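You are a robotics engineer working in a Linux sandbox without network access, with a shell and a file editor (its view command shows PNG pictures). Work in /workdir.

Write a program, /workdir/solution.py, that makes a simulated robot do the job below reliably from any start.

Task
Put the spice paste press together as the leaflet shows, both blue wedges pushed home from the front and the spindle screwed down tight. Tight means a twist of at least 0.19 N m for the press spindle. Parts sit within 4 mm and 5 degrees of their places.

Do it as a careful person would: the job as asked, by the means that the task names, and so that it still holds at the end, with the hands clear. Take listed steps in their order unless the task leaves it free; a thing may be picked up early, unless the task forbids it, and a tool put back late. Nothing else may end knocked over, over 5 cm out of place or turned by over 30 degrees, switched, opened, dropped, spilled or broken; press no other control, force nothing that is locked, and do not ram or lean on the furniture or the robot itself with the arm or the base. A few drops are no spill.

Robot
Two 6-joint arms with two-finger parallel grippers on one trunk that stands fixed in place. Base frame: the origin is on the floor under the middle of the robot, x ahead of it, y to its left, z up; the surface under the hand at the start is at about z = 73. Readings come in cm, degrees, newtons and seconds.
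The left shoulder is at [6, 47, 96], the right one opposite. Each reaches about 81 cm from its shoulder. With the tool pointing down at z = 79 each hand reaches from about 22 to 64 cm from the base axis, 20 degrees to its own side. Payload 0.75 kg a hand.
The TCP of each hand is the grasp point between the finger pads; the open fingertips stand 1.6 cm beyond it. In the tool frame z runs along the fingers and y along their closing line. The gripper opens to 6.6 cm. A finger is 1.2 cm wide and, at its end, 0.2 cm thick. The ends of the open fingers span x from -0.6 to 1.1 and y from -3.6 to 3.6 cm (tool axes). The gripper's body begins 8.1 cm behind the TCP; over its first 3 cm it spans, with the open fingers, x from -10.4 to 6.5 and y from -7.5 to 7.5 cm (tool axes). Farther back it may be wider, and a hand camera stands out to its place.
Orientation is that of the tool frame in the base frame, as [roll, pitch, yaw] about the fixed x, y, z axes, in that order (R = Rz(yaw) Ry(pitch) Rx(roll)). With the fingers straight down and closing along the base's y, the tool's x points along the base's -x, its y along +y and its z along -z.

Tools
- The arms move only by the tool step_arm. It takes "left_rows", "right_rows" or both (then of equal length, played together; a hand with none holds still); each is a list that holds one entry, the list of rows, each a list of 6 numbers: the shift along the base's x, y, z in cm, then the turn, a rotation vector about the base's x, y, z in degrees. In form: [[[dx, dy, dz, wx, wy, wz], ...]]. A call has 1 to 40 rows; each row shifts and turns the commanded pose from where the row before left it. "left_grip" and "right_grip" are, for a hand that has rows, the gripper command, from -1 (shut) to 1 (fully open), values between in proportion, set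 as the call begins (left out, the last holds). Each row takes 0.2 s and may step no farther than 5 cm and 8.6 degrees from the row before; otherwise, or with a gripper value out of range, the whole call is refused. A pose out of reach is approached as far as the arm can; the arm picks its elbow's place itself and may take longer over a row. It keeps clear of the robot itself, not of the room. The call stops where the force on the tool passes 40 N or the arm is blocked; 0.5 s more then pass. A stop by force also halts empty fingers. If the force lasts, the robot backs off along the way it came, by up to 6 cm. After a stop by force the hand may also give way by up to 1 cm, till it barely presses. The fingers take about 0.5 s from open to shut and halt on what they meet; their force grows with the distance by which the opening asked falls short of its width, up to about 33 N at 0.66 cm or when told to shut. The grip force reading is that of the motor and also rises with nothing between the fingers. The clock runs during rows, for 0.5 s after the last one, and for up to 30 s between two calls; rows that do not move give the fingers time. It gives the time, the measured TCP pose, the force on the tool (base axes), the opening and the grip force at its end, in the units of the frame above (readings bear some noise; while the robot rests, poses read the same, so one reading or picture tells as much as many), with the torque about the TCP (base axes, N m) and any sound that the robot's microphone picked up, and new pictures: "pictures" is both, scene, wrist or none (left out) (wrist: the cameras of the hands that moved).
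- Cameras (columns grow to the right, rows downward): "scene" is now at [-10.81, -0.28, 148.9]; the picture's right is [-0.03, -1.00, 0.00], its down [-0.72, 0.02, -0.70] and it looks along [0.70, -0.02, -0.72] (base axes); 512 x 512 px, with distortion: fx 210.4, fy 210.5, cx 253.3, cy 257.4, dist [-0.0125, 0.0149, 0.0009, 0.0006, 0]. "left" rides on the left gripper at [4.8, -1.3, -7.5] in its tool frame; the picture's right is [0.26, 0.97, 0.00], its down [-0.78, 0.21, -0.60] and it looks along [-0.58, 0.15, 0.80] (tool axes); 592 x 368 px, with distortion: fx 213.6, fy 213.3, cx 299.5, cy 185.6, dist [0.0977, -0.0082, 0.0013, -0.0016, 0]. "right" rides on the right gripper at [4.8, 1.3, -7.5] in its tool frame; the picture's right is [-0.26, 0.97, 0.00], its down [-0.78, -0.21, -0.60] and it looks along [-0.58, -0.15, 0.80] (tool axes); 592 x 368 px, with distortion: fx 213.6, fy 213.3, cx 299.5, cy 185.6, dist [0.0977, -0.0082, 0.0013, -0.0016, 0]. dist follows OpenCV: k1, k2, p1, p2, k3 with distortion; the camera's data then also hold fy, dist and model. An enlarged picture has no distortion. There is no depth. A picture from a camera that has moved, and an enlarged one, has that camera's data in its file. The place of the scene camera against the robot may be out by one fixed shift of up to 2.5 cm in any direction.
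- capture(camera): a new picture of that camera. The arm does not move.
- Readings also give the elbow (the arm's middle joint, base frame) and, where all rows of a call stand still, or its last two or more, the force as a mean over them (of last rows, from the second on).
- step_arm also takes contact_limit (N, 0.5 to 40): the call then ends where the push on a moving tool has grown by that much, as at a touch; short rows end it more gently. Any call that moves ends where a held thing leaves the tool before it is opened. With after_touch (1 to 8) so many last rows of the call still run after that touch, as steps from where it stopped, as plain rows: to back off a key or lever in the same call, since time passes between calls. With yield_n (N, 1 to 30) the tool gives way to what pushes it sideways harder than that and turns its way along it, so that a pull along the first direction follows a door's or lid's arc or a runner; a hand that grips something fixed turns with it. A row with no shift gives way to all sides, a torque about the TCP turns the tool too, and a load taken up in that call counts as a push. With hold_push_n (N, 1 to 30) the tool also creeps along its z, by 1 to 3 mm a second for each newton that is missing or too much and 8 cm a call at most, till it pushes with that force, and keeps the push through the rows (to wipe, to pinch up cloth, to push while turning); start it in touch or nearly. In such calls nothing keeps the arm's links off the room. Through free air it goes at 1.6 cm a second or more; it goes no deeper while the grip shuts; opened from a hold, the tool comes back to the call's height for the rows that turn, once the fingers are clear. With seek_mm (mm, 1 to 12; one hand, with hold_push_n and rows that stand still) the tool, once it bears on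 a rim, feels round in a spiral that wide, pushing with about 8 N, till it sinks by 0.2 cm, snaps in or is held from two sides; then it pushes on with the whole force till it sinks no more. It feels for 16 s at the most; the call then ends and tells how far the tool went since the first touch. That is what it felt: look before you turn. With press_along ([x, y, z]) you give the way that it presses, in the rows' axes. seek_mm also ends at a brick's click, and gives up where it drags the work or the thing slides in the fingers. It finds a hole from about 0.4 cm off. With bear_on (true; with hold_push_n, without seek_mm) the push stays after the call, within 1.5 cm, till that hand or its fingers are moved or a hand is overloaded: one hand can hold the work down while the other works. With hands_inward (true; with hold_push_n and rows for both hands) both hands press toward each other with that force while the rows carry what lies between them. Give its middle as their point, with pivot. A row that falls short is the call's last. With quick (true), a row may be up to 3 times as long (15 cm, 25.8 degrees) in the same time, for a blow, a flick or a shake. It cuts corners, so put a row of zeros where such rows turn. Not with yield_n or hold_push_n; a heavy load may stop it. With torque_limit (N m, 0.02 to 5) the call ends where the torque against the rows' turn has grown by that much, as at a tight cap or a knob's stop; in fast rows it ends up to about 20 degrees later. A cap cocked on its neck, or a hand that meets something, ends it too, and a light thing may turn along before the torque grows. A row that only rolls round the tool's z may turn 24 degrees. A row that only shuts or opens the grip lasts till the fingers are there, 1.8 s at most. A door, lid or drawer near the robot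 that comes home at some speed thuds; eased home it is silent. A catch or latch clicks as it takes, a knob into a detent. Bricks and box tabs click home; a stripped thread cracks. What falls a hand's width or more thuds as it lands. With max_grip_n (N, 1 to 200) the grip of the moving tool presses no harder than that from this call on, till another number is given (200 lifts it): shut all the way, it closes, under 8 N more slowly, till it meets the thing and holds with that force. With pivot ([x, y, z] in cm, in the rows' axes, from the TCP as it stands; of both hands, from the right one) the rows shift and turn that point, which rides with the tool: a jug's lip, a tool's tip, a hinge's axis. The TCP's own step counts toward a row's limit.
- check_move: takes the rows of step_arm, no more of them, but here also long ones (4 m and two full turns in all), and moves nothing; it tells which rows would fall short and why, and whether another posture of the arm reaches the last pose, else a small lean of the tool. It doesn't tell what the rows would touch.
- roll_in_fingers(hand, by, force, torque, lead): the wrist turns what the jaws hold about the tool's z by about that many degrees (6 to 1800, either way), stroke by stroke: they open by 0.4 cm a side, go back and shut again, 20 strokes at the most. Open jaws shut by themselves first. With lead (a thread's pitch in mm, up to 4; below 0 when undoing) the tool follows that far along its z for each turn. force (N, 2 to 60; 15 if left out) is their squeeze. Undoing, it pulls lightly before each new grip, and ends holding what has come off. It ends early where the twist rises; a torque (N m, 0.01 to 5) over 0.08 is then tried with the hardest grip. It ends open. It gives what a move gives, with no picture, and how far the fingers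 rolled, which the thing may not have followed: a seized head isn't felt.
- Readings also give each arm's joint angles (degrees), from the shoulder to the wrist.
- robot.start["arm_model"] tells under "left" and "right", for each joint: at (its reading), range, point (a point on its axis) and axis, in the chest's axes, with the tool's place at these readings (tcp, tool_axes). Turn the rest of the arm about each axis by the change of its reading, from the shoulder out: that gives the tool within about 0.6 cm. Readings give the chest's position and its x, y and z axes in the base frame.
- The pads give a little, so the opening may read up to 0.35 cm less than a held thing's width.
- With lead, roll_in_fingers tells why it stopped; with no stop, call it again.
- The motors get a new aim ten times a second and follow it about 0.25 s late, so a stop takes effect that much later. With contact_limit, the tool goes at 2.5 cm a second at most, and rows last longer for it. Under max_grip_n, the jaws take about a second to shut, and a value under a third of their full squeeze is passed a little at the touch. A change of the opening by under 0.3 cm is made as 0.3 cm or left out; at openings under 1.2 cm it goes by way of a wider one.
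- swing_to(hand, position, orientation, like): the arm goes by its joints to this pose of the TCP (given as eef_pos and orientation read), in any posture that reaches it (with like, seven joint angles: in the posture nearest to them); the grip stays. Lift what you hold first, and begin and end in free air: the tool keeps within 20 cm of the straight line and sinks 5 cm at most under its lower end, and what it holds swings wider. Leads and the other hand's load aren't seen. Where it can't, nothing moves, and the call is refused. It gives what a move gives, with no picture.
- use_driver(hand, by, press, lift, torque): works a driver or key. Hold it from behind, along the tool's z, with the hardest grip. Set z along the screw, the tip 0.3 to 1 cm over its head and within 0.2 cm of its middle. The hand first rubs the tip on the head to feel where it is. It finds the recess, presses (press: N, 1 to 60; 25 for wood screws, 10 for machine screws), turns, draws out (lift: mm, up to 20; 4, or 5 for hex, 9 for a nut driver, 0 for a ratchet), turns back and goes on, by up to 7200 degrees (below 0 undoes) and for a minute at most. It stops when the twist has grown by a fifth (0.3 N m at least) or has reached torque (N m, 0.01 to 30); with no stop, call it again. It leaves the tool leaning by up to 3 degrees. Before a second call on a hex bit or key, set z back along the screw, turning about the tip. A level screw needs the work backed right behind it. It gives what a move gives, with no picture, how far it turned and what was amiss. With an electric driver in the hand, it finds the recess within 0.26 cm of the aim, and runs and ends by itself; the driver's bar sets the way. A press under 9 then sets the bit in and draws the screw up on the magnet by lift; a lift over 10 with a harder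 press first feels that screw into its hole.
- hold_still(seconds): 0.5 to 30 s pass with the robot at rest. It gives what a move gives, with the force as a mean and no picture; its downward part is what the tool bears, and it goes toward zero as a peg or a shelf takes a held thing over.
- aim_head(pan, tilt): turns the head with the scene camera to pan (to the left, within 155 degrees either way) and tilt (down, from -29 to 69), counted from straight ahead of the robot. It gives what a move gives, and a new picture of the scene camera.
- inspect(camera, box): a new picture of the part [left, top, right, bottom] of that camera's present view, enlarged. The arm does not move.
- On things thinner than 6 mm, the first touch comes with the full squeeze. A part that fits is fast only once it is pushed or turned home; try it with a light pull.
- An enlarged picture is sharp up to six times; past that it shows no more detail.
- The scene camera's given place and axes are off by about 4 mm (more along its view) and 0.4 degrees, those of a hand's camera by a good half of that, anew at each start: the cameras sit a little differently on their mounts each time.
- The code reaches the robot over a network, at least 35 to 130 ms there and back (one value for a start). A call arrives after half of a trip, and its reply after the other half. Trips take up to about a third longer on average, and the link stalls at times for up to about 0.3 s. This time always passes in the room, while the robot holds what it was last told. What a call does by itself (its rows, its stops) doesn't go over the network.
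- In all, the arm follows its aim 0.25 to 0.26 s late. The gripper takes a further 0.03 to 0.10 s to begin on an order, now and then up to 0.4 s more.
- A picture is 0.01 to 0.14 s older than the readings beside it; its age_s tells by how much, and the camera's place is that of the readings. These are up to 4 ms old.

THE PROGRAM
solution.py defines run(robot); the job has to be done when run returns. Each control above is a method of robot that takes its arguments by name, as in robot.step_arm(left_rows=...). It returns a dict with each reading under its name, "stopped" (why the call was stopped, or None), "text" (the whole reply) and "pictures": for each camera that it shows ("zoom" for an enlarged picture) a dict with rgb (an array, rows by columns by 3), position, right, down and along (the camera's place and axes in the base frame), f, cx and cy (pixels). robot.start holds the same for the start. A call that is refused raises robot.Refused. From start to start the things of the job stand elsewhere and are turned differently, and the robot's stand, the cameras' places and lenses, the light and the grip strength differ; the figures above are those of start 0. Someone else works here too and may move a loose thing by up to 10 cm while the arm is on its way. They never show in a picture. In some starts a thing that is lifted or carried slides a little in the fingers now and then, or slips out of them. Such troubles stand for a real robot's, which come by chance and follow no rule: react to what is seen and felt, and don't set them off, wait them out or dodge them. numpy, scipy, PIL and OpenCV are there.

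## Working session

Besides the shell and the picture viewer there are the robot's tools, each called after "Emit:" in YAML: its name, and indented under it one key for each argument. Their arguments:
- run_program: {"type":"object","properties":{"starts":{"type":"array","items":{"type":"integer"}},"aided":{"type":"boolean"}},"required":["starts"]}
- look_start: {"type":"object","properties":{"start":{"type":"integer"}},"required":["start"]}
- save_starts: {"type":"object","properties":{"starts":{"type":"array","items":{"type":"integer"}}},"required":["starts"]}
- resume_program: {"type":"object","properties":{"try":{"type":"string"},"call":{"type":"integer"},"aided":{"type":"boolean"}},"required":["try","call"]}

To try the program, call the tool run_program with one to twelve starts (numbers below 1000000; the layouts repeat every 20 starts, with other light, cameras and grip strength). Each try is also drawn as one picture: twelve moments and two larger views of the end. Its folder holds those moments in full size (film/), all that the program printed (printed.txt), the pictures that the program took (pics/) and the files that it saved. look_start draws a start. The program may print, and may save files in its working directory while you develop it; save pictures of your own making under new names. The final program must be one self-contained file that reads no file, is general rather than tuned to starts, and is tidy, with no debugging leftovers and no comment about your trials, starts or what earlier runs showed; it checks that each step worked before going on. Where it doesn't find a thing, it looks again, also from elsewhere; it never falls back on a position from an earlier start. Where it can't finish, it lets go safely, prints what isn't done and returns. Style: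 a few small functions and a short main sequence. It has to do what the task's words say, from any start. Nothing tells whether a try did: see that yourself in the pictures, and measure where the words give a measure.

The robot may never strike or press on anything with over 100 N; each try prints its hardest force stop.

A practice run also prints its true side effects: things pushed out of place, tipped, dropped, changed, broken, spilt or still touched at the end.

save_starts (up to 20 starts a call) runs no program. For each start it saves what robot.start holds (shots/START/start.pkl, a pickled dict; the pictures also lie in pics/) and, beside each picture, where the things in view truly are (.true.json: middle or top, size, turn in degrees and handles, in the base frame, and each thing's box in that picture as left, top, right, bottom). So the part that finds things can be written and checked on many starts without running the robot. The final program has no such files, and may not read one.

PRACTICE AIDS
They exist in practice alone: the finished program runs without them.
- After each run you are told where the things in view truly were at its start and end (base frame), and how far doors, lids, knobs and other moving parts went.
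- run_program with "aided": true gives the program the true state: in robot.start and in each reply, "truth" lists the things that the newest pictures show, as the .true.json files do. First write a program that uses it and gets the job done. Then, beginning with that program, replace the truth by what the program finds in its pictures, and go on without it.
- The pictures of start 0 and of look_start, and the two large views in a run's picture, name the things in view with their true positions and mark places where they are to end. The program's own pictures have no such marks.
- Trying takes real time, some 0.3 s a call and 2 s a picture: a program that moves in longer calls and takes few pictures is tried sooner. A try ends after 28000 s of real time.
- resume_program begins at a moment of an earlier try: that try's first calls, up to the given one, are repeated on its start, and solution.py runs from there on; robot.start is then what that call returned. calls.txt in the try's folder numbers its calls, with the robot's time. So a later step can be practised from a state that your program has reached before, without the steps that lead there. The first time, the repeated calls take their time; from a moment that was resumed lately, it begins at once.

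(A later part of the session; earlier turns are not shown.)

```bash
cd /workdir; cat src/e_cell.py src/f_plan.py
```

```text
# ---------------------------------------------------------------- the robot and what it knows of the table

TABLE = 73.0
BOARD = 0.8
FIELD = (27, 80), (-52, 52)                             # the part of the table that is searched
NUDGED = spread(0.4, 0.4, 0, 0, 0, 3)
ASKEW = spread(0.25, 0.25, 0.6, 3, 3, 3)
GRIPPED = spread(0.1, 0.05, 0.1, 0.5, 0.8, 0.5)
PIVOTED = spread(0.1, 0.05, 0.1, 1, 6, 1.5)
SLIPPED = spread(0.4, 0.15, 0.4, 1.5, 5, 2)
STILL = [0] * 6


class Cell:
    def __init__(self, robot):
        self.robot = robot
        self.arms = [Arm(side, robot.start) for side in ("left", "right")]
        self.base, self.parts = press_parts()
        self.boards = [Thing("board", Shape([box(12.5, 15, (0, BOARD), "oak")])) for _ in range(2)]
        self.stands = stands(self.parts)
        self.things = []                                # those whose places are known
        self.limits = [Body("table", Shape([box(150, 150, (0, TABLE))], pitch=50)),
                       Body("robot", Shape([box((-40, 22), 60, (0, 82))], pitch=50))]
        self.head = self.wide = self.table_colour = None

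    def everything(self):
        return [self.base, *self.boards, *self.parts, *self.stands]

    def riders(self, thing):
        """The thing and all that it carries."""
        return [t for t in self.everything() if t.rides_on(thing)]

    def holder(self, thing):
        return next((arm for arm in self.arms if arm.held is thing), None)

    def read(self, reading):
        for arm in self.arms:
            arm.read(reading)
        return reading

    # -------- moving

    def step(self, rows, **options):
        """Plays the arms' rows. Where a call is stopped, the commands fall back to the readings."""
        for first in range(0, max(map(len, rows.values())), 40):
            reading = self.read(self.robot.step_arm(**{arm.side + "_rows": [own[first:first + 40]] for arm, own in rows.items()}, **options))
            short = reading["stopped"] or "out of reach" in reading["text"]
            for arm in rows if short else ():
                arm.forget_command()
            if reading["stopped"]:
                raise Lost(reading["stopped"].split(";")[0])
            if short:
                return False
        return True

    def move(self, goals, straight=True, pace=2.5, touching=False, **options):
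        """Moves hands to their goals together, at so many cm a row."""
        longest = max(norm(np.reshape(step_between(A, B), (2, 3))) @ (1, 0.55)
                      for arm, T in goals.items() for A, B in itertools.pairwise(arm.poses_to(T, straight, 10)))
        paths = {arm: arm.path_to(T, straight, int(10 * longest / pace) + 1) for arm, T in goals.items()}
        rows = {arm: arm.rows(path) for arm, path in paths.items()}
        count = max(map(len, rows.values()))
        if self.step({arm: [STILL] * (count - len(own)) + own + [STILL] for arm, own in rows.items()}, **options) and not touching:
            for arm, path in paths.items():
                arm.learn_trail(path)

    def reach(self, goals, within=0.15, tries=4, **options):
        """Moves hands through free air until the readings put them within so many cm of their goals."""
        for _ in range(tries):
            self.move(goals, **options)
            if all(distance(arm.hand.world, T) < within for arm, T in goals.items()):
                break

    def ease(self, arms):
        """Takes all push out of the hands' commands, so that they neither press nor creep."""
        self.move({arm: arm.hand.world for arm in arms}, touching=True)

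    def roll(self, arm, angle, pace, **options):
        """Turns a hand about its own axis, by its last joint alone, at so many degrees a row."""
        count = int(np.ceil(abs(angle) / pace))
        row = [0, 0, 0, *arm.command[:3, 2] * angle / count]
        arm.command = arm.command @ rot(z=angle)
        self.step({arm: [row] * count + [STILL] * 3}, **options)

    def grip(self, widths):
        orders = {arm.side + "_grip": 2 * min(width, OPEN) / OPEN - 1 for arm, width in widths.items()}
        try:
            self.step({arm: [STILL] for arm in widths}, **orders)
        except Lost:                                    # a stop halts the fingers; the hands have given way by now
            self.step({arm: [STILL] for arm in widths}, **orders)

    def obstacles(self, arm):
        bodies = self.limits + self.things + self.robot_bodies()
        return [body for body in bodies if body is not arm.forearm and not body.rides_on(arm.hand)]

    # -------- looking

    def robot_bodies(self):
        return [body for arm in self.arms for body in (arm.hand, *arm.fingers, arm.forearm)]

    def enlarged(self, points):
        """An enlarged picture from the scene camera that shows all the points."""
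        uv = np.clip(self.wide.project(points), 0, self.wide.extent - 1)
        low, size = uv.min(0), np.ptp(uv, axis=0)
        counts = np.ceil(size / (0.46 * self.wide.focus)).astype(int)
        side = max((size / counts).max() + 3, self.wide.extent[0] / 7)
        tiles = []
        for cell in np.ndindex(*counts):
            corner = np.clip(low + (np.add(cell, 0.5)) * size / counts - side / 2, 0, self.wide.extent - side)
            box = np.r_[corner, corner + side].astype(int).tolist()
            tiles.append(self.robot.inspect(camera="scene", box=box)["pictures"]["zoom"])
        return Picture(stitched(tiles), self.head)

    def close_up(self, point):
        return self.enlarged(point + np.array(corners(8, 14, 6)))

    def overview(self, nearest):
        return self.enlarged([(x, y, z) for x in (nearest, 72) for y in FIELD[1] for z in (TABLE, TABLE + 8)])

    def from_hand(self, arm):
        return Picture(self.robot.capture(camera=arm.side)["pictures"][arm.side], arm.camera)

    def calibrate(self, arm):
        """Finds how the camera sits on the hand by where it shows the open fingers' ends."""
        ends = [Body("end", Shape(finger.shape.solids[:1], 0.15), parent=finger) for finger in arm.fingers]
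        found, _ = fit([self.from_hand(arm)], ends, {arm.camera: spread(0.2, 0.2, 0.3, 0.25, 0.25, 0.25)}, blurs=(8, 5, 3, 2, 1.2, 0.8))
        DEBUG and note("camera", arm.side, twist(arm.camera.local)[:3], round(agreement(found), 2))

    def check_load(self, arm, picture, play):
        """Finds the load anew in the hand's picture if it has moved in the fingers, within the play.
        Gives the covariance that holds for the grasp."""
        others, fits = self.robot_bodies() + self.things, []
        for cov, guesses, handicap in ((GRIPPED, 0, 0), (play, 3, 0.12)):
            arm.grasp.local = np.eye(4)
            fits.append((agreement(best_fit([picture], [arm.held], others, arm.grasp, cov, guesses)) - handicap, arm.grasp.local, cov))
            if fits[0][0] > 0.62:
                break
        quality, arm.grasp.local, cov = max(fits, key=lambda f: f[0])
        DEBUG and cov is play and note("  slipped %.2f %.2f" % (fits[0][0], quality + 0.12), twist(arm.grasp.local))
        return cov

    def look(self, arm, around=None, play=SLIPPED):
        """Corrects the hand's pose, its load's and those of the things in view by a picture from the hand,
        and one from the scene camera if a point on the press is given to look around. Gives the pictures
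        and the edges."""
        pictures = [self.from_hand(arm)] + ([] if around is None else [self.close_up(around)])
        standing = [t for t in self.things if t is not arm.held]
        mounted = [p for p in self.parts if p.parent is p.host]
        cov = arm.doubt()
        free = {arm.hand: cov} | {t: t.doubt for t in standing if not t.parent} | {p: spread(*p.play) for p in mounted}
        if arm.held:
            free[arm.grasp] = self.check_load(arm, pictures[0], play)
        before = {frame: frame.local for frame in free}
        expected = before | {arm.grasp: np.eye(4)} | {p: p.seat for p in mounted}
        unsure = norm(np.sqrt(np.diag(cov)) * (1, 1, 0.5, 0.2, 0.2, 0.1)) > 0.25
        for widening in (1, 6) if unsure else (0, 6):
            if widening > 1 and around is not None:
                self.locate(self.base, NUDGED, pictures[1])
                expected[self.base] = self.base.local
            if widening:
                best_fit(pictures[:1], standing, self.robot_bodies() + self.things, arm.hand, widening * cov)
            found, left = fit(pictures, self.things, free, self.robot_bodies(), (2.0, 1.2, 0.8), expected)
            DEBUG and self.log(arm, pictures, found, before, cov)
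            near, far = ([e for e in found if e.picture is p] for p in (pictures[0], pictures[-1]))
            likely = norm(step_between(before[arm.hand], arm.hand.local)[:3]) < 4.5 * np.sqrt(np.trace(cov[:3, :3]) / 3)
            if likely and plausible(near, standing) and (around is None or plausible(far, [self.base])):
                arm.learn(left[arm.hand])
                if arm.held and free[arm.grasp] is play:
                    arm.held.local, arm.grasp.local = arm.grasp.local @ arm.held.local, np.eye(4)
                return pictures, found
            for frame, local in before.items():
                frame.local = local
        arm.cov = np.diag(ERRORS ** 2) * 0.1 + 0.9 * arm.cov
        raise Lost(f"the {arm.side} camera does not show what it should")

    def locate(self, thing, cov, picture=None):
        """Corrects a thing's pose within the covariance by the scene camera. Gives the edges."""
        picture = picture or self.close_up(apply(thing.world, thing.shape.middle))
        return best_fit([picture], self.riders(thing), self.robot_bodies() + self.things, thing, cov)

    def forget(self, thing):
        """Gives up what is known about a thing's place."""
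        thing.put(thing.world)
        self.things = [t for t in self.things if not t.rides_on(thing)]

    def support(self, places):
        """The places, each at the height of the board or table under it."""
        places = np.c_[np.asarray(places)[:, :2], np.full(len(places), TABLE)]
        for board in (b for b in self.boards if b in self.things):
            places[board.shape.contains(apply(inv(board.world), places + (0, 0, BOARD / 2))), 2] += BOARD
        return places

    def find(self, thing, picture, depth=0.03):
        """Searches the picture for a thing, with all that it carries, on the table and on the boards."""
        others = self.things
        shape = Shape([Solid(apply(inv(thing.world) @ t.world, s.corners), s.colour, s.radius)
                       for t in self.riders(thing) for s in t.shape.solids])
        colour = picture.colour_map(shape.solids[0].colour, self.table_colour)
        maps = picture.edge_maps(5, [Edges(picture, t, others, 2) for t in others])
        places = self.support(list(itertools.product(*(np.arange(*side, 0.8) for side in FIELD))))
        to_colour = cv2.distanceTransform(np.uint8(colour < 0.4), cv2.DIST_L2, 3) * 85 / picture.focus[0]
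        places = places[picture.sample(to_colour, picture.project(places)) < 2.5 + shape.size / 2]
        yaws = np.arange(0, 360 / len(thing.turns[:2]), min(15, 70 / shape.size))
        best = 0.0, None
        for T in likely_poses(picture, maps, colour, shape, [rot(z=a) @ rest for rest in thing.rests for a in yaws], places):
            foot = Body("foot", local=at(*T[:3, 3]))
            trial = Body(thing.name, shape, inv(foot.local) @ T, foot)
            found, _ = fit([picture], [trial], {foot: spread(1, 1, depth, 0, 0, 8)}, others + self.robot_bodies(), (6, 3, 1.5, 0.8))
            if agreement(found) > 0.4:
                score = agreement(found) + picture.rate(maps, found[0].uv, found[0].normal, colour, found[0].bounds)
                foot.local[2, 3] = T[2, 3] if thing in self.parts else TABLE
                if score > best[0] and clearance([(shape, trial.world)], others) > -0.35:
                    best = score, trial.world
        DEBUG and note(thing.name[:5], round(best[0], 2), end=" ")
        if best[0] < 0.92:
            raise Lost(f"the {thing.name} was not found")
        thing.put(min((best[1] @ rot(z=turn) for turn in thing.turns), key=lambda T: distance(T, thing.world)))
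        self.things = others + self.riders(thing)

    def survey(self):
        """Finds everything on the table, and with that the scene camera's height and tilt."""
        data = self.read(self.robot.aim_head(pan=0, tilt=50))["pictures"]["scene"]
        self.head = Body("head", local=camera_pose(data))
        self.wide = Picture(data, self.head)
        front = [(x, y, TABLE) for x in range(28, 42, 2) for y in range(-30, 31, 4)]
        self.table_colour = np.median(self.wide.colours(self.wide.project(front)), 0)
        picture, mount = self.overview(40), {self.head: self.head.local}
        for thing in (self.base, *self.boards):
            self.find(thing, picture, depth=1.5)
        free = {self.head: spread(1.5, 1.5, 1.5, 0.4, 0.4, 0.4)} | {t: spread(1, 1, 0, 0, 0, 2) for t in self.things}
        fit([picture], self.things, free, blurs=(12, 8, 4, 2, 1.2, 0.8))
        for part in sorted(self.parts, key=lambda p: (p.shape.solids[0].colour == "steel", -len(p.shape.points))):
            self.find(part, picture)
        for stand in self.stands:
            board = min(self.boards, key=lambda b: norm(b.world[:2, 3] - stand.world[:2, 3]))
            quarters = round((yaw_of(stand.world) - yaw_of(board.world)) / 90)
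            stand.put(at(*stand.world[:3, 3]) @ rot(z=yaw_of(board.world) + 90 * quarters), board)
        back = max(apply(b.world, b.shape.corners)[:, 0].max() for b in self.boards) + 3
        self.limits += [Body("towel rail", Shape([box((10.5, 30), (-34, -26), (27, 32))], pitch=1), self.base.world),
                        Body("whatever stands behind the boards", Shape([box((back, 150), 150, (0, 200))], pitch=50))]
        fit([picture], self.things, free | {p: AT_REST for p in self.parts}, blurs=(2, 1.2, 0.8), expected=mount)

    def review(self):
        """Checks the loose things against a new picture, and searches for those that are not where they were."""
        picture = self.overview(24)
        for thing in [t for t in self.things if not t.parent]:
            if not plausible(self.locate(thing, NUDGED + thing.doubt, picture), [thing]):
                self.forget(thing)
        for thing in (self.base, *self.boards, *self.parts):
            if thing not in self.things and not thing.parent:
                DEBUG and print("gone:", thing.name)
                with suppress(Lost):
                    self.find(thing, picture)


# ---------------------------------------------------------------- choosing grips and routes

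PAD = 0.35                                              # the pads' middle along the tool's x
FAR, NEAR = 8.0, 3.0                                    # how far from a grip the hand stops to look
LIFT = 4.5


def tool_poses(grips):
    """Every way to take the grips: the tool's pose in the thing's frame, and the width between the pads."""
    for (point, axis, width), sign, lean in itertools.product(grips, (1, -1), np.arange(-180, 180, 7.5)):
        y, z = sign * axis, rot(*axis * lean)[:3, :3] @ -Z
        G = at(*point)
        G[:3, :3] = np.c_[np.cross(y, z), y, z]
        yield G @ at(x=-PAD), width


def grip_cost(cell, arm, thing, G, width, stations, spare, limit):
    """How awkward it is to hold the thing by G at all the stations; infinite where it is beyond the limit."""
    tools = [T @ G for T in stations] + [stations[0] @ G @ at(z=-FAR)]
    leans = [180 - tilt_of(T) for T in tools]
    cost = 0.02 * np.mean(leans) if max(leans) < 72 else np.inf
    slack = np.inf
    for k, T in enumerate(tools):
        own = arm.slack(T) if cost < limit else -1
        slack = min(slack, own)
        if cost + 0.1 * max(0, 14 - slack) >= limit or own < spare * (2 <= k < len(stations)):
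            return np.inf
    cost += 0.1 * max(0, 14 - slack)
    riders = cell.riders(thing)
    if clearance(arm.shapes(thing.world @ G, width + 1.2), riders) < 0.05:
        return np.inf
    others = [body for body in cell.limits + cell.things if body not in riders]
    gap = min(clearance(arm.shapes(T, width + 1.2), others) for T in tools)
    gap = min(gap, clearance(arm.shapes(thing.world @ G, width), [body for body in riders if body is not thing]) - 0.35)
    return cost + 2 * max(0, 1.2 - gap) if gap > 0.15 else np.inf


def choose_grip(cell, thing, grips, arms, ways, spare=0):
    """The easiest arm, grip and way, out of ways that each list the poses the thing has to be held in;
    None where there is none. From the third pose on, the joints have so many degrees to spare."""
    best = np.inf, None
    options = sorted(tool_poses(grips), key=lambda g: -tilt_of(thing.world @ g[0]))
    for (G, width), arm, way in itertools.product(options, arms, ways):
        cost = grip_cost(cell, arm, thing, G, width, way, spare, best[0])
        if cost < best[0]:
            best = cost, (arm, G, width, way)
    DEBUG and best[1] and note("grip", thing.name, arm_text(*best[1]), "cost %.2f" % best[0])
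    return best[1]


def grip_from_above(arms, T, yaws, roll=0):
    """The arm that reaches the pose best, and the turn of its hand there, out of the yaws, that is nearest to the roll."""
    options = [(arm, min((rot(z=yaw) @ rot(y=180) for yaw in yaws), key=lambda G: abs(arm.joints_for(T @ G)[5] - roll)))
               for arm in arms]
    return max(options, key=lambda o: min(o[0].slack(T @ o[1] @ at(z=-back)) for back in (0, FAR)))


def free_spots(cell, part):
    """Poses in which the part could stand on the bare table, the nearest first."""
    others = [t for t in cell.things if t is not part]
    spots = [at(x, y, TABLE) @ rot(z=yaw) for x in (34, 40, 48) for y in (-34, -26, -4, 4, 30, 38) for yaw in (0, 90)]
    spots = [T for T in spots if clearance([(part.shape, T)], others) > 2.5]
    return sorted(spots, key=lambda T: norm(T[:2, 3] - part.world[:2, 3]) + 0.1 * abs(yaw_of(T)))


def raised(arm, T, rise):
    """The pose so much higher, partly back along the fingers, and as much nearer to the shoulder as the reach needs."""
    up, inward = Z - 0.5 * T[:3, 2] * (1, 1, 0), unit((arm.shoulder - T[:3, 3]) * (1, 1, 0))
    poses = [at(*up * rise + inward * pull) @ T for pull in range(0, rise + 1, 2)]
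    return next((P for P in poses if arm.slack(P) > 3), poses[-1])


def room(cell, arm, T):
    """The gap between the hand, with its load, and everything else, if the tool were at T."""
    shapes = arm.shapes(T, arm.width)
    if arm.held:
        shapes.append((arm.held.shape, T @ inv(arm.hand.world) @ arm.held.world))
    return clearance(shapes, cell.obstacles(arm))


def route(cell, arm, goal):
    """The lowest way to the goal that keeps clear of everything, as poses to swing through."""
    start = arm.hand.world
    ends = room(cell, arm, start), room(cell, arm, goal)

    def clear(A, B, share):
        path = np.linspace(arm.joints_for(A), arm.joints_for(B), int(distance(A, B) / 2.5) + 2)
        for T in map(arm.pose_at, path[1:]):
            needed = min(2.5, *(min(gap, 1.6) - 0.4 + 0.15 * norm(T[:2, 3] - end[:2, 3]) for gap, end in zip(ends, (start, goal))))
            if room(cell, arm, T) < min(needed, share * needed):
                return False
        return True

    rises = sorted(itertools.product(range(0, 25, 4), repeat=2), key=lambda r: (max(r), sum(r)))
    for share, (up, down) in itertools.product((1, 0.5), rises):
        poses = [start, raised(arm, start, up), raised(arm, goal, down), goal]
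        if min(map(arm.slack, poses[1:3])) > -4 and all(clear(*poses[k:k + 2], share) for k in (1, 0, 2)):
            return poses[1 + (up == 0):4 - (down == 0)]
    raise Failed(f"the {arm.side} hand found no clear way")


def travel(cell, arm, goal):
    for T in route(cell, arm, goal):
        cell.reach({arm: T}, within=1.0, tries=2, straight=False, pace=3.0 if arm.held else 4.5)


def make_room(cell, working=None):
    """Parks the arms, except the working one, beside the table's front corners."""
    for arm in cell.arms:
        goal = at(24, np.sign(arm.shoulder[1]) * 44, 104) @ rot(y=180)
        if arm is not working and distance(arm.hand.world, goal) > 5:
            travel(cell, arm, goal)
```

```bash
cd /workdir; cat src/g_job.py; cat dev/t1.py dev/debug.py dev/offline.py
```

```text
# ---------------------------------------------------------------- the steps

WORKPLACE = at(34, 2.5, TABLE)                          # where both arms reach the press from above
STEADY = 10                                             # degrees that the joints keep from their limits at a seat
WEDGED = 3.55                                           # the fingers' opening around a wedge that is home, and its post
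KNOB = at(z=5.4)                                        # where the spindle is held to turn it
PITCH, DOWN = 0.3, -0.7                                 # of the spindle's thread, and its end's height on the beam when down
STROKE = 125                                            # degrees of the wrist's roll, either way
TIGHT = 0.55                                            # N m as read: the twist asked for, the joint's friction and a margin


def approach(cell, arm, thing, G, width):
    """Brings the open fingers around the thing, looking three times on the way."""
    cell.grip({arm: width + 2.2})
    travel(cell, arm, thing.world @ G @ at(z=-FAR))
    for back in (NEAR, 0, None):
        if agreement(cell.look(arm)[1], cell.riders(thing)) < GOOD - 0.1 * (back is None):
            raise Lost(f"the {thing.name} is not where it was")
        if back is not None:
            cell.reach({arm: thing.world @ G @ at(z=-back)}, within=0.15 + 0.05 * back)


def withdraw(cell, arms):
    """Eases the hands, opens the fingers and draws the hands back along them until they are clear."""
    cell.ease(arms)
    cell.grip({arm: arm.width + 1.3 for arm in arms})
    cell.reach({arm: arm.hand.world @ at(z=-1.0) for arm in arms}, within=1, tries=1)
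    goals = {}
    for arm in arms:
        poses = [arm.hand.world @ at(z=-back) for back in range(4, 13, 2)]
        goals[arm] = max(poses, key=lambda T: min(room(cell, arm, T), 2) + min(arm.slack(T), 0))
    cell.reach(goals, within=1, tries=2)


def plan_drag(cell, arms, goal):
    """The farthest pose toward the goal that the arms can slide the base to in one grip, and their plans."""
    base = cell.base
    way = step_between(base.world, goal)

    def plan(arm, end):
        """A grip on the post at the arm's side; one that closes along the way is the firmer."""
        grips = [grip for grip in base.grips if grip[0][1] * arm.shoulder[1] > 0]
        firm = [grip for grip in grips if abs(grip[1] @ unit(way[:3])) > 0.7]
        return choose_grip(cell, base, firm, [arm], [[base.world, end]]) or choose_grip(cell, base, grips, [arm], [[base.world, end]])

    for share in (1, 0.8, 0.6, 0.4):
        end = stepped(base.world, share * way)
        plans = [plan(arm, end) for arm in arms]
        if all(plans):
            return end, plans
    raise Failed("no way was found to hold the base")


def drag(cell, arms, goal):
    """Slides the base toward the goal, each of the arms holding the post on its side."""
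    base, holds = cell.base, {}
    goal, plans = plan_drag(cell, arms, goal)
    for arm, G, width, _ in plans:
        approach(cell, arm, base, G, width)
        holds[arm] = G
    cell.grip({arm: 0 for arm in arms})
    try:
        for _ in range(4):
            if any(abs(arm.width + 0.1 - width) > 0.5 for arm, _, width, _ in plans):
                raise Lost("the fingers do not hold the base")
            with suppress(Lost):
                cell.move({arm: goal @ G for arm, G in holds.items()}, pace=1.2, touching=True)
            DEBUG and note("slid", [(step_between(goal @ G, arm.hand.world), arm.width, cell.robot.force(arm)) for arm, G in holds.items()])
            if all(distance(arm.hand.world, goal @ G) < 1.6 for arm, G in holds.items()):
                break
    finally:
        posts = np.array([apply(arm.hand.world @ inv(G), (0, G[1, 3], 0)) for arm, G in holds.items()])
        across = posts[0] - posts[-1] if len(arms) > 1 else base.world[:3, 1]
        turn = rot(z=np.degrees(np.arctan2(-across[0], across[1])))
        base.put(at(*posts.mean(0)[:2], TABLE) @ turn @ at(y=-np.mean([G[1, 3] for G in holds.values()])))
        withdraw(cell, arms)
    if agreement(cell.locate(base, spread(1, 1, 0, 0, 0, 5))) < GOOD:
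        raise Lost("the base did not follow the hands")
    DEBUG and note("  base off", step_between(goal, base.world))


def slide_base(cell, goal):
    """Slides the base to the goal: to and fro with both hands, and sideways, clear of the boards, with one."""
    for _ in range(5):
        way = step_between(cell.base.world, goal)
        if abs(way[1]) > 1.8 and cell.base.world[0, 3] < WORKPLACE[0, 3] + 3:
            arm = max(cell.arms, key=lambda arm: arm.shoulder[1] * way[1])
            drag(cell, [arm], at(y=way[1]) @ cell.base.world)
        elif abs(way[0]) > 2 or abs(way[5]) > 8:
            drag(cell, cell.arms, at(y=-way[1] * (abs(way[1]) > 1.8)) @ goal)
        else:
            return
    raise Failed("the base could not be moved")


def in_hand(arm, T):
    """The tool's pose that puts its load at T."""
    return T @ inv(arm.held.world) @ arm.hand.world


def reaches(arm, poses):
    """Whether the arm can hold its load in all the poses."""
    return all(arm.slack(in_hand(arm, T)) > 0 for T in poses)


def ways(part, start, stations):
    return [[T, at(z=LIFT) @ T, *stations] for T in (start @ rot(z=turn) for turn in part.turns)]


def pick(cell, part, plan):
    """Takes the part up as planned. Gives the arm."""
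    arm, G, width, way = plan
    part.put(way[0])
    make_room(cell, arm)
    approach(cell, arm, part, G, width)
    cell.grip({arm: 0})
    DEBUG and note("closed", arm.width, width)
    if abs(arm.width + 0.1 - width) > 0.4:
        raise Lost(f"the fingers missed the {part.name}")
    arm.held, arm.grasp.local = part, np.eye(4)
    part.put(part.world, arm.grasp)
    part.local = at(y=-(part.local @ G)[1, 3]) @ part.local     # the fingers have centred it
    cell.reach({arm: at(z=LIFT) @ arm.hand.world}, within=1, tries=2, pace=1.5)
    cell.look(arm)
    return arm


def release(cell, arm, T, host=None):
    arm.held.put(T, host)
    arm.held = None
    withdraw(cell, [arm])


def set_down(cell, arm, spot):
    part = arm.held
    travel(cell, arm, in_hand(arm, at(z=3) @ spot))
    cell.look(arm)
    cell.reach({arm: in_hand(arm, at(z=0.7) @ spot)}, pace=1.5)
    cell.move({arm: in_hand(arm, at(z=-0.5) @ spot)}, pace=0.5, touching=True)
    cell.look(arm)
    release(cell, arm, at(*part.world[:2, 3], TABLE) @ rot(z=yaw_of(part.world)))


def put_aside(cell, arm):
    """Sets the load down on the nearest free spot."""
    spots = [T for T in free_spots(cell, arm.held) if reaches(arm, [T]) and room(cell, arm, in_hand(arm, at(z=0.5) @ T)) > 0.3]
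    if not spots:
        raise Failed(f"no place was found for the {arm.held.name}")
    set_down(cell, arm, spots[0])


def fetch(cell, part):
    """Picks the part up in a grip that suits its seat, if need be after moving it to a better place."""
    if part not in cell.things:
        raise Lost(f"the {part.name} was not found")
    seats = part.stations()
    plan = choose_grip(cell, part, part.grips, cell.arms, ways(part, part.world, seats), STEADY)
    if plan:
        return pick(cell, part, plan)
    for spot in free_spots(cell, part):
        plan = choose_grip(cell, part, part.rough_grips, cell.arms, ways(part, part.world, [spot]))
        if plan and choose_grip(cell, part, part.grips, cell.arms, ways(part, spot, seats), STEADY):
            set_down(cell, pick(cell, part, plan), spot)
            return fetch(cell, part)
    raise Failed(f"no way was found to hold the {part.name}")


def offset(part, target):
    """How far the corners of the part's front are from the target pose: along the way that it comes from,
    and the most across."""
    corners = part.shape.corners
    moved = apply(inv(target) @ part.world, corners) - corners
    front = moved[corners @ part.way_out < (corners @ part.way_out).min() + 0.5]
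    out = front @ part.way_out
    return out, norm(front - out[:, None] * part.way_out).max()


def align(cell, arm, local, within, tries):
    """Holds the load at a pose that is given from its seat, looking and correcting until it is there."""
    part = arm.held
    for _ in range(tries):
        cell.reach({arm: in_hand(arm, part.goal() @ local)}, within=0.1 + 0.5 * within, tries=3, pace=1.5)
        cell.look(arm, (part.goal() @ local)[:3, 3])
        out, off = offset(part, part.goal() @ local)
        DEBUG and note("  align %s: out %.2f off %.2f" % (local[:3, 3], out.max(), off), twist(inv(part.goal() @ local) @ part.world))
        if max(off, *abs(out)) > 1.5:
            raise Lost(f"the {part.name} cannot be brought to its place")
        if off < within and abs(out).max() < within + 0.2:
            break


def push(cell, arm, G, poses):
    """Leads the load, held by G, toward poses that are given from its seat, one after the other.
    Gives how far out it is seen to be then."""
    part = arm.held
    for local in poses:
        cell.move({arm: part.goal() @ local @ G}, pace=0.4, touching=True)
    cell.look(arm, part.goal()[:3, 3], PIVOTED)
    out, off = offset(part, part.goal())
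    DEBUG and note("  push %s: out %.2f off %.2f" % (local[:3, 3], out.max(), off), twist(inv(part.goal()) @ part.world), cell.robot.force(arm))
    return out.max()


def push_home(cell, arm, out):
    """Pushes the load along its guides in short steps; where it sticks, eases off and leans it another way."""
    part = arm.held
    G = inv(part.world) @ arm.hand.world
    for lean in (0, 0), (0.3, 0.3), (-0.3, -0.3), (0.3, -0.3), (-0.3, 0.3):
        aside = at(*np.insert(lean, abs(part.way_out).argmax(), 0))
        back, before = [out + 0.5] if any(lean) else [], np.inf
        while out < before - 0.35:
            before, out = out, push(cell, arm, G, [aside @ at(*gap * part.way_out) for gap in (*back, out - 1.0)])
            back = []
            if out < part.leeway:
                return True
    return False


def present(cell, arm, hover):
    """Carries the load to a little above the pose, given from its seat, in which it meets its guides."""
    part = arm.held
    rises = np.arange(2.0, 13)
    tight = [rise for rise in rises if room(cell, arm, in_hand(arm, part.goal() @ at(z=rise) @ hover)) < 1.6]
    top = max(tight, default=rises[0] - 1) + 1
    travel(cell, arm, in_hand(arm, part.goal() @ at(z=top) @ hover))
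    cell.look(arm, (part.goal() @ at(z=top) @ hover)[:3, 3])
    for rise in np.linspace(top, 1.2, int(top / 5) + 2)[:-1]:
        align(cell, arm, at(z=rise) @ hover, 0.35, 3)
    align(cell, arm, at(z=0.9) @ hover, 0.25, 2)


def insert(cell, arm):
    """Sets the load into its guides, trying again where it meets their rim, and pushes it home."""
    part = arm.held
    hover, *steps = part.lead_in((inv(part.world) @ arm.hand.world)[:3, 3])
    present(cell, arm, hover)
    try:
        for attempt in range(10):
            aside = at(*0.02 * attempt * apply(rot(z=140 * attempt), Y))
            align(cell, arm, aside @ hover, 0.12, 3)
            out = push(cell, arm, inv(part.world) @ arm.hand.world, [aside @ step for step in steps])
            if out < part.entry - 0.25 and push_home(cell, arm, out):
                DEBUG and print(f"{part.name[:5]}:{attempt + 1}", end=" ")
                return
            back_out(cell, arm)
            cell.look(arm, part.goal()[:3, 3], PIVOTED)
            if not reaches(arm, part.stations()):
                break
        raise Lost(f"the {part.name} did not go in")
    except Lost:
        back_out(cell, arm)
        raise


def back_out(cell, arm):
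    """Draws the load straight out of its guides."""
    part = arm.held
    way = part.goal(part.entry + 0.7 + part.leeway)[:3, 3] - part.goal(offset(part, part.goal())[0].min())[:3, 3]
    cell.move({arm: at(*way) @ arm.hand.world}, pace=1.0, touching=True)


def pinch_home(cell, wedge):
    """Closes the fingers on the wedge's head and the back of its post, which drives it home. Gives the arm."""
    between = at(-1.1, 0, 2.9)
    arm, G = grip_from_above(cell.arms, wedge.goal() @ between, (90, -90))
    make_room(cell, arm)
    approach(cell, arm, cell.base, wedge.seat @ between @ G @ at(x=-PAD), OPEN)
    cell.grip({arm: 0})
    width = arm.width
    DEBUG and print("pinch", width, end=" ")
    withdraw(cell, [arm])
    if abs(width - WEDGED) > 0.2:
        raise Lost("the wedge is not home")
    return arm


def check_seat(cell, arm, part):
    """Makes sure that the part, now let go, is seen on its seat."""
    pictures, found = cell.look(arm, part.goal()[:3, 3])
    seated, local = agreement(found, [part]), part.local
    DEBUG and note("  seat %.2f" % seated, twist(inv(part.goal()) @ part.world))
    if seated < GOOD:
        free = agreement(best_fit(pictures, [part], cell.things + cell.robot_bodies(), part, ASKEW))
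        DEBUG and print("  seat %.2f free %.2f" % (seated, free), twist(inv(part.goal()) @ part.world))
        if free < GOOD or distance(part.world, part.goal()) > 0.35:
            part.put(part.world)
            raise Lost(f"the {part.name} is not on its seat")
        part.local = local


def mount(cell, part):
    """Brings the part to its seat, going on from wherever an earlier attempt has left it."""
    if cell.holder(part) and not reaches(cell.holder(part), part.stations()):
        put_aside(cell, cell.holder(part))
    arm = cell.holder(part)
    if not arm and distance(cell.base.world, WORKPLACE) > 4:
        slide_base(cell, WORKPLACE)
    if part.parent is not part.host:
        arm = arm or fetch(cell, part)
        DEBUG and checkpoint(cell, "picked " + part.name)
        insert(cell, arm)
        release(cell, arm, part.goal(), part.host)
    if isinstance(part, Wedge):
        arm = pinch_home(cell, part)
    if arm:
        check_seat(cell, arm, part)


def turn_down(cell, arm):
    """Turns the held knob through one stroke, by single degrees where it resists. Gives whether it has come tight."""
    width, slow = arm.width, 0
    for _ in range(100):
        if slow:
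            cell.roll(arm, 1, 1)
            DEBUG and note("   feel %.1f %.2f %.2f" % (arm.joints[5], arm.torque, arm.width))
            if arm.torque > TIGHT or arm.width > width + 0.2:
                return True
        elif arm.joints[5] < STROKE - 10:
            try:
                cell.roll(arm, min(60, STROKE - arm.joints[5]), 4, torque_limit=0.2)
            except Lost:
                slow = 8
        else:
            break
        slow = max(slow - 1, 3 * (arm.torque > TIGHT / 2))
    return False


def tighten(cell, spindle):
    """Screws the spindle down, stroke by stroke, until it resists with well over the twist asked for."""
    def hold(arms):
        arm, G = grip_from_above(arms, spindle.goal() @ KNOB, np.add(spindle.turns, 90), -STROKE)
        return arm, KNOB @ G

    arm, G = hold(cell.arms)
    make_room(cell, arm)
    approach(cell, arm, spindle, G, OPEN)
    for _ in range(15):
        cell.ease([arm])
        cell.grip({arm: 0})
        if not 3.8 < arm.width < 4.9:
            raise Lost("the fingers missed the knob")
        start = arm.joints[5]
        tight = turn_down(cell, arm)
        turned = arm.joints[5] - start
        spindle.seat = spindle.local = spindle.local @ pose(-Z * PITCH * turned / 360, -Z * turned)
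        DEBUG and note("stroke", round(turned), arm.width, arm.torque, twist(spindle.seat))
        if tight:
            break
        cell.ease([arm])
        cell.grip({arm: OPEN})
        cell.roll(arm, arm.joints_for(spindle.world @ hold([arm])[1])[5] - arm.joints[5], 8)
        cell.look(arm, spindle.world[:3, 3])
        cell.reach({arm: spindle.world @ hold([arm])[1]})
    withdraw(cell, [arm])
    cell.look(arm, spindle.world[:3, 3])
    DEBUG and print("tight", tight, "%.2f %.2f" % (spindle.seat[2, 3], spindle.local[2, 3]), end=" ")
    if not tight or spindle.local[2, 3] > DOWN + 0.35:
        raise Lost("the spindle is not down tight")


def recover(cell):
    """Takes the hands out of the way, with what they still hold, and looks where everything is."""
    for arm in cell.arms:
        if arm.held and arm.width < 0.1:
            cell.forget(arm.held)
            arm.held = None
        if not arm.held and room(cell, arm, arm.hand.world) < 2:
            withdraw(cell, [arm])
    make_room(cell)
    cell.review()


def persist(cell, step, *arguments):
    """Does a step; where it goes wrong, looks again and starts it anew."""
    for attempt in range(6):
        try:
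            if attempt:
                recover(cell)
            return step(cell, *arguments)
        except Lost as trouble:
            print("Looking again:", trouble)
            DEBUG and checkpoint(cell, "lost", False)
    raise Failed("it went wrong again and again")
@guarded
def run(robot,spy):
    cell=spy[0]=Cell(Spy(robot))
    make_room(cell)
    for arm in cell.arms: cell.calibrate(arm)
    cell.survey(); note()
    cell.home=cell.base.world
    checkpoint(cell,'surveyed')
    for part in cell.parts:
        persist(cell,mount,part); checkpoint(cell,'mounted '+part.name)
    persist(cell,tighten,cell.parts[-1]); checkpoint(cell,'tight')
    for part in cell.parts[-3:-1]:
        persist(cell,mount,part)
    checkpoint(cell,'squared')
    persist(cell,slide_base,cell.home); checkpoint(cell,'back')
    make_room(cell)


# ================= DEV ONLY
import pickle, time, traceback, os, sys
np.set_printoptions(precision=2,suppress=True,linewidth=200)
_print=print
def note(*a,**k):
    with open('log.txt','a') as f: _print(*a,**k,file=f)
def print(*a,**k):
    _print(*a,**k); note(*a,**{q:v for q,v in k.items() if q!='file'})
SPENT={}
class Spy:
    def __init__(s,robot,n=0): s.r=robot; s.start=robot.start; s.n=n; s.Refused=robot.Refused; s.truth=None; s.truths={}; s.calls=[]; s.last=robot.start
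    def force(s,arm): return next(np.array(r[arm.side+'_force']) for _,_,_,r in s.calls[::-1] if arm.side+'_force' in r)
    def __getattr__(s,name):
        f=getattr(s.r,name)
        def g(**k):
            t=time.time(); r=f(**k); s.n+=1; SPENT[name]=SPENT.get(name,0)+time.time()-t
            if r.get('truth'): s.truth=r['truth']; s.truths=r['truth'] if name=='inspect' else s.truths
            s.calls.append((s.n,name,k,{a:b for a,b in r.items() if a!='pictures'}))
            if r['stopped'] or 'out of reach' in r['text'] or 'sound' in r['text'] or 'heard' in r['text']: note(f'   !! call {s.n} {name}',[l for l in r['text'].split('\n') if not l.startswith(('left_','right_','chest','head','time','left joints','right joints'))])
            s.last=r
            return r
        return g
def truth_text(tr):
    try:
        tr=tr['things'] if isinstance(tr,dict) else tr
        b=[t for t in tr if 'base' in t['name']][0]; a=(b['yaw']+180)%180-90; B=at(*b['centre'][:2],0)@rot(z=a); out=f"base {b['centre'][:2]} {a:.0f};"
        for t in tr:
            p=apply(inv(B),t['centre'])
            if t is not b and abs(p[0])<9 and abs(p[1])<13: out+=f" {t['name'].split()[0][:3]}{t['name'].split()[-1][:3]} {p[0]:.1f} {p[1]:.1f} {p[2]:.1f} y{(t['yaw']-a+45)%90-45:.0f} t{t['tilt']};"
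        return out
    except Exception as e: return repr(e)
def arm_text(arm,G,width,way): return f'{arm.side} at {G[:3,3]} x {G[:3,0]} z {G[:3,2]} q {arm.joints_for(way[0]@G).round()} {arm.joints_for(way[min(2,len(way)-1)]@G).round()}'
LOOKS=[0]
def _log(self,arm,pictures,found,before,cov):
    LOOKS[0]+=1
    st=[t for t in self.things if t is not arm.held]
    txt=f'    look@{self.robot.n} {arm.side[0]} '
    for p in pictures:
        f=[e for e in found if e.picture is p]
        txt+=f'[{agreement(f,st):.2f}/{sum(len(e.points) for e in f if e.body is not arm.held)}'+(f' held {agreement(f,[arm.held]):.2f}/{sum(len(e.points) for e in f if e.body is arm.held)}' if arm.held else '')+'] '
    txt+=f'd{twist(inv(before[arm.hand])@arm.hand.local)} s{np.sqrt(np.diag(cov))[[0,3]]}'
    if arm.held: txt+=f' grasp{twist(arm.grasp.local)}'
    note(txt)
    ims=[draw(p,found,1.5 if k==0 else 552/p.extent[1]) for k,p in enumerate(pictures)]
    h=min(i.shape[0] for i in ims)
    cv2.imwrite(f'look{self.robot.n:04d}.jpg',np.hstack([i[:h] for i in ims])[:,:,::-1])
    CAL.append((arm.side,arm.joints,arm.reported,arm.hand.local,agreement(found)))
CAL=[]
Cell.log=_log
def _plain(cell):
    bodies=[cell.base,*cell.parts,*cell.boards,*cell.stands,*[b for a in cell.arms for b in (a.grasp,a.hand,a.camera)]]
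    ix=lambda b: None if b is None else bodies.index(b)
    return dict(n=cell.robot.n,poses=[(b.local,ix(b.parent)) for b in bodies],
      known=[ix(t) for t in cell.things],arms=[(a.errors,a.cov,a.command,(a.trail,a.trail_cov),a.learnt_at,ix(a.held)) for a in cell.arms],
      head=cell.head.local,wide=dict(rgb=cell.wide.rgb.astype(np.uint8),f=cell.wide.focus[0],fy=cell.wide.focus[1],cx=cell.wide.centre[0],cy=cell.wide.centre[1],dist=cell.wide.dist),tc=cell.table_colour,
      back=cell.limits[-1].shape.corners[:,0].min(),home=getattr(cell,'home',None),start={'arm_model':cell.robot.start['arm_model'],'pictures':{k:{a:b for a,b in v.items() if a!='rgb'} for k,v in cell.robot.start['pictures'].items()}})
def checkpoint(cell,name,quiet=True):
    (note if quiet else print)(f'== {name}: call {cell.robot.n} t={time.time()-T0:.0f}s')
    note('   truth',truth_text(cell.robot.truths))
    pickle.dump(_plain(cell),open(f'cp{cell.robot.n:04d}.pkl','wb'))
def restore(robot,path):
    d=pickle.load(open(path,'rb')); spy=Spy(robot,d['n'])
    spy.start={**robot.start,**d['start']}
    if 'left_eef_pos' not in spy.start:
        spy.start={**spy.step_arm(left_rows=[[[0]*6]]),**d['start']}
    cell=Cell(spy)
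    bodies=[cell.base,*cell.parts,*cell.boards,*cell.stands,*[b for a in cell.arms for b in (a.grasp,a.hand,a.camera)]]
    for b,(T,p) in zip(bodies,d['poses']): b.local,b.parent=T,None if p is None else bodies[p]
    cell.things=[bodies[i] for i in d['known']]
    for a,v in zip(cell.arms,d['arms']):
        a.errors,a.cov,a.command,tr,a.learnt_at=v[:5]; a.trail,a.trail_cov=tr if len(tr)==2 else (a.trail,a.trail_cov); a.held=None if v[5] is None else bodies[v[5]]; a.read(spy.start)
    cell.head=Body('head',local=d['head']); cell.wide=Picture(d['wide'],cell.head); cell.table_colour=d['tc']; cell.home=d['home']
    cell.limits.append(Body("towel rail", Shape([box((10.5, 30), (-34, -26), (27, 32))], pitch=1), d['home']))
    cell.limits.append(Body('back',Shape([box((d['back'],150),150,(0,200))],pitch=50)))
    return cell
T0=time.time()
def guarded(main):
    def run(robot):
        spy=[None]
        try: main(robot,spy)
        except Exception as e: note(traceback.format_exc()); print('EXC',repr(e))
        if spy[0] is not None: pickle.dump((spy[0].robot.calls,CAL),open('calls.pkl','wb'))
        note('real time',round(time.time()-T0),{k:round(v) for k,v in SPENT.items()})
    return run
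exec(open('/workdir/dev/lib.py').read())
exec(open("/workdir/dev/debug.py").read().replace("open(\x27log.txt\x27,\x27a\x27)","open(\x27/dev/null\x27,\x27a\x27)")); note=print=_print
def loadpic(path):
    d=json.load(open(path[:-4]+'.json')); d['rgb']=cv2.imread(path)[:,:,::-1]; return d
class Fake:
    Refused=Exception
    def __init__(s,start): s.start=start
def reading(run,n):
    for k,name,a,r in pickle.load(open(f'/workdir/runs/{run}/calls.pkl','rb'))[0][::-1]:
        if k<=n and 'left_eef_pos' in r: return r
def cell_at(cp,run,n): return restore(Fake(reading(run,n)),cp)
def pic_of(run,n,kind):
    """the picture that call n took"""
    calls=[l.split() for l in open(f'/workdir/runs/{run}/calls.txt')]
    names={'left':'capture','right':'capture','zoom':'inspect'}
    later=sum(1 for c in calls if c[3]==names[kind] and int(c[0])>n)
    fs=sorted([f for f in glob.glob(f'/workdir/runs/{run}/pics/*.png') if (('zoom' in f)==(kind=='zoom')) and 'scene' not in f],key=lambda f:int(os.path.basename(f).split('_')[0]))
    return loadpic(fs[-1-later])
def overview_at(cell,run,n):
    """the stitched picture of the inspect calls that end at or before call n"""
    calls=[l.split() for l in open(f'/workdir/runs/{run}/calls.txt')]
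    ks=[int(c[0]) for c in calls if c[3]=='inspect' and int(c[0])<=n]; last=[ks[-1]]
    while last[0]-1 in ks: last.insert(0,last[0]-1)
    return Picture(stitched([pic_of(run,k,'zoom') for k in last]),cell.head)
def show(pic,found,scale=1,name='/tmp/a.jpg',crop=None):
    im=draw(pic,found,scale)[:,:,::-1]
    cv2.imwrite(name,im if crop is None else im[crop[1]:crop[3],crop[0]:crop[2]])
```

```bash
cd /workdir; ls runs | tail -12; for s in 30 32 35 39; do echo == $s; tail -n 22 runs/036_start$s/log.txt | cut -c1-220; ls runs/036_start$s/cp*.pkl | tail -2; done
```

```text
035_start28
035_start29
036_start30
036_start31
036_start32
036_start33
036_start34
036_start35
036_start36
036_start37
036_start38
036_start39
== 30
  File "solution.py", line 1552, in persist
    return step(cell, *arguments)
  File "solution.py", line 1471, in mount
    arm = arm or fetch(cell, part)
                 ~~~~~^^^^^^^^^^^^
  File "solution.py", line 1331, in fetch
    return pick(cell, part, plan)
  File "solution.py", line 1287, in pick
    approach(cell, arm, part, G, width)
    ~~~~~~~~^^^^^^^^^^^^^^^^^^^^^^^^^^^
  File "solution.py", line 1187, in approach
    travel(cell, arm, thing.world @ G @ at(z=-FAR))
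    ~~~~~~^^^^^^^^^^^^^^^^^^^^^^^^^^^^^^^^^^^^^^^^^
  File "solution.py", line 1161, in travel
    for T in route(cell, arm, goal):
             ~~~~~^^^^^^^^^^^^^^^^^
  File "solution.py", line 1157, in route
    raise Failed(f"the {arm.side} hand found no clear way")
<run_path>.Failed: the right hand found no clear way

EXC Failed('the right hand found no clear way')
real time 1092 {'step_arm': 737, 'capture': 83, 'aim_head': 2, 'inspect': 59}
runs/036_start30/cp0455.pkl
runs/036_start30/cp0516.pkl
== 32
  File "solution.py", line 1552, in persist
    return step(cell, *arguments)
  File "solution.py", line 1471, in mount
    arm = arm or fetch(cell, part)
                 ~~~~~^^^^^^^^^^^^
  File "solution.py", line 1331, in fetch
    return pick(cell, part, plan)
  File "solution.py", line 1287, in pick
    approach(cell, arm, part, G, width)
    ~~~~~~~~^^^^^^^^^^^^^^^^^^^^^^^^^^^
  File "solution.py", line 1187, in approach
    travel(cell, arm, thing.world @ G @ at(z=-FAR))
    ~~~~~~^^^^^^^^^^^^^^^^^^^^^^^^^^^^^^^^^^^^^^^^^
  File "solution.py", line 1161, in travel
    for T in route(cell, arm, goal):
             ~~~~~^^^^^^^^^^^^^^^^^
  File "solution.py", line 1157, in route
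    raise Failed(f"the {arm.side} hand found no clear way")
<run_path>.Failed: the right hand found no clear way

EXC Failed('the right hand found no clear way')
real time 543 {'step_arm': 336, 'capture': 36, 'aim_head': 2, 'inspect': 22}
runs/036_start32/cp0194.pkl
runs/036_start32/cp0231.pkl
== 35
  File "solution.py", line 1552, in persist
    return step(cell, *arguments)
  File "solution.py", line 1471, in mount
    arm = arm or fetch(cell, part)
                 ~~~~~^^^^^^^^^^^^
  File "solution.py", line 1331, in fetch
    return pick(cell, part, plan)
  File "solution.py", line 1287, in pick
    approach(cell, arm, part, G, width)
    ~~~~~~~~^^^^^^^^^^^^^^^^^^^^^^^^^^^
  File "solution.py", line 1187, in approach
    travel(cell, arm, thing.world @ G @ at(z=-FAR))
    ~~~~~~^^^^^^^^^^^^^^^^^^^^^^^^^^^^^^^^^^^^^^^^^
  File "solution.py", line 1161, in travel
    for T in route(cell, arm, goal):
             ~~~~~^^^^^^^^^^^^^^^^^
  File "solution.py", line 1157, in route
    raise Failed(f"the {arm.side} hand found no clear way")
<run_path>.Failed: the right hand found no clear way

EXC Failed('the right hand found no clear way')
real time 549 {'step_arm': 339, 'capture': 39, 'aim_head': 1, 'inspect': 25}
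runs/036_start35/cp0202.pkl
runs/036_start35/cp0236.pkl
== 39
  File "solution.py", line 1552, in persist
    return step(cell, *arguments)
  File "solution.py", line 1471, in mount
    arm = arm or fetch(cell, part)
                 ~~~~~^^^^^^^^^^^^
  File "solution.py", line 1331, in fetch
    return pick(cell, part, plan)
  File "solution.py", line 1287, in pick
    approach(cell, arm, part, G, width)
    ~~~~~~~~^^^^^^^^^^^^^^^^^^^^^^^^^^^
  File "solution.py", line 1187, in approach
    travel(cell, arm, thing.world @ G @ at(z=-FAR))
    ~~~~~~^^^^^^^^^^^^^^^^^^^^^^^^^^^^^^^^^^^^^^^^^
  File "solution.py", line 1161, in travel
    for T in route(cell, arm, goal):
             ~~~~~^^^^^^^^^^^^^^^^^
  File "solution.py", line 1157, in route
    raise Failed(f"the {arm.side} hand found no clear way")
<run_path>.Failed: the right hand found no clear way

EXC Failed('the right hand found no clear way')
real time 1119 {'step_arm': 770, 'capture': 95, 'aim_head': 2, 'inspect': 62}
runs/036_start39/cp0420.pkl
runs/036_start39/cp0508.pkl
```

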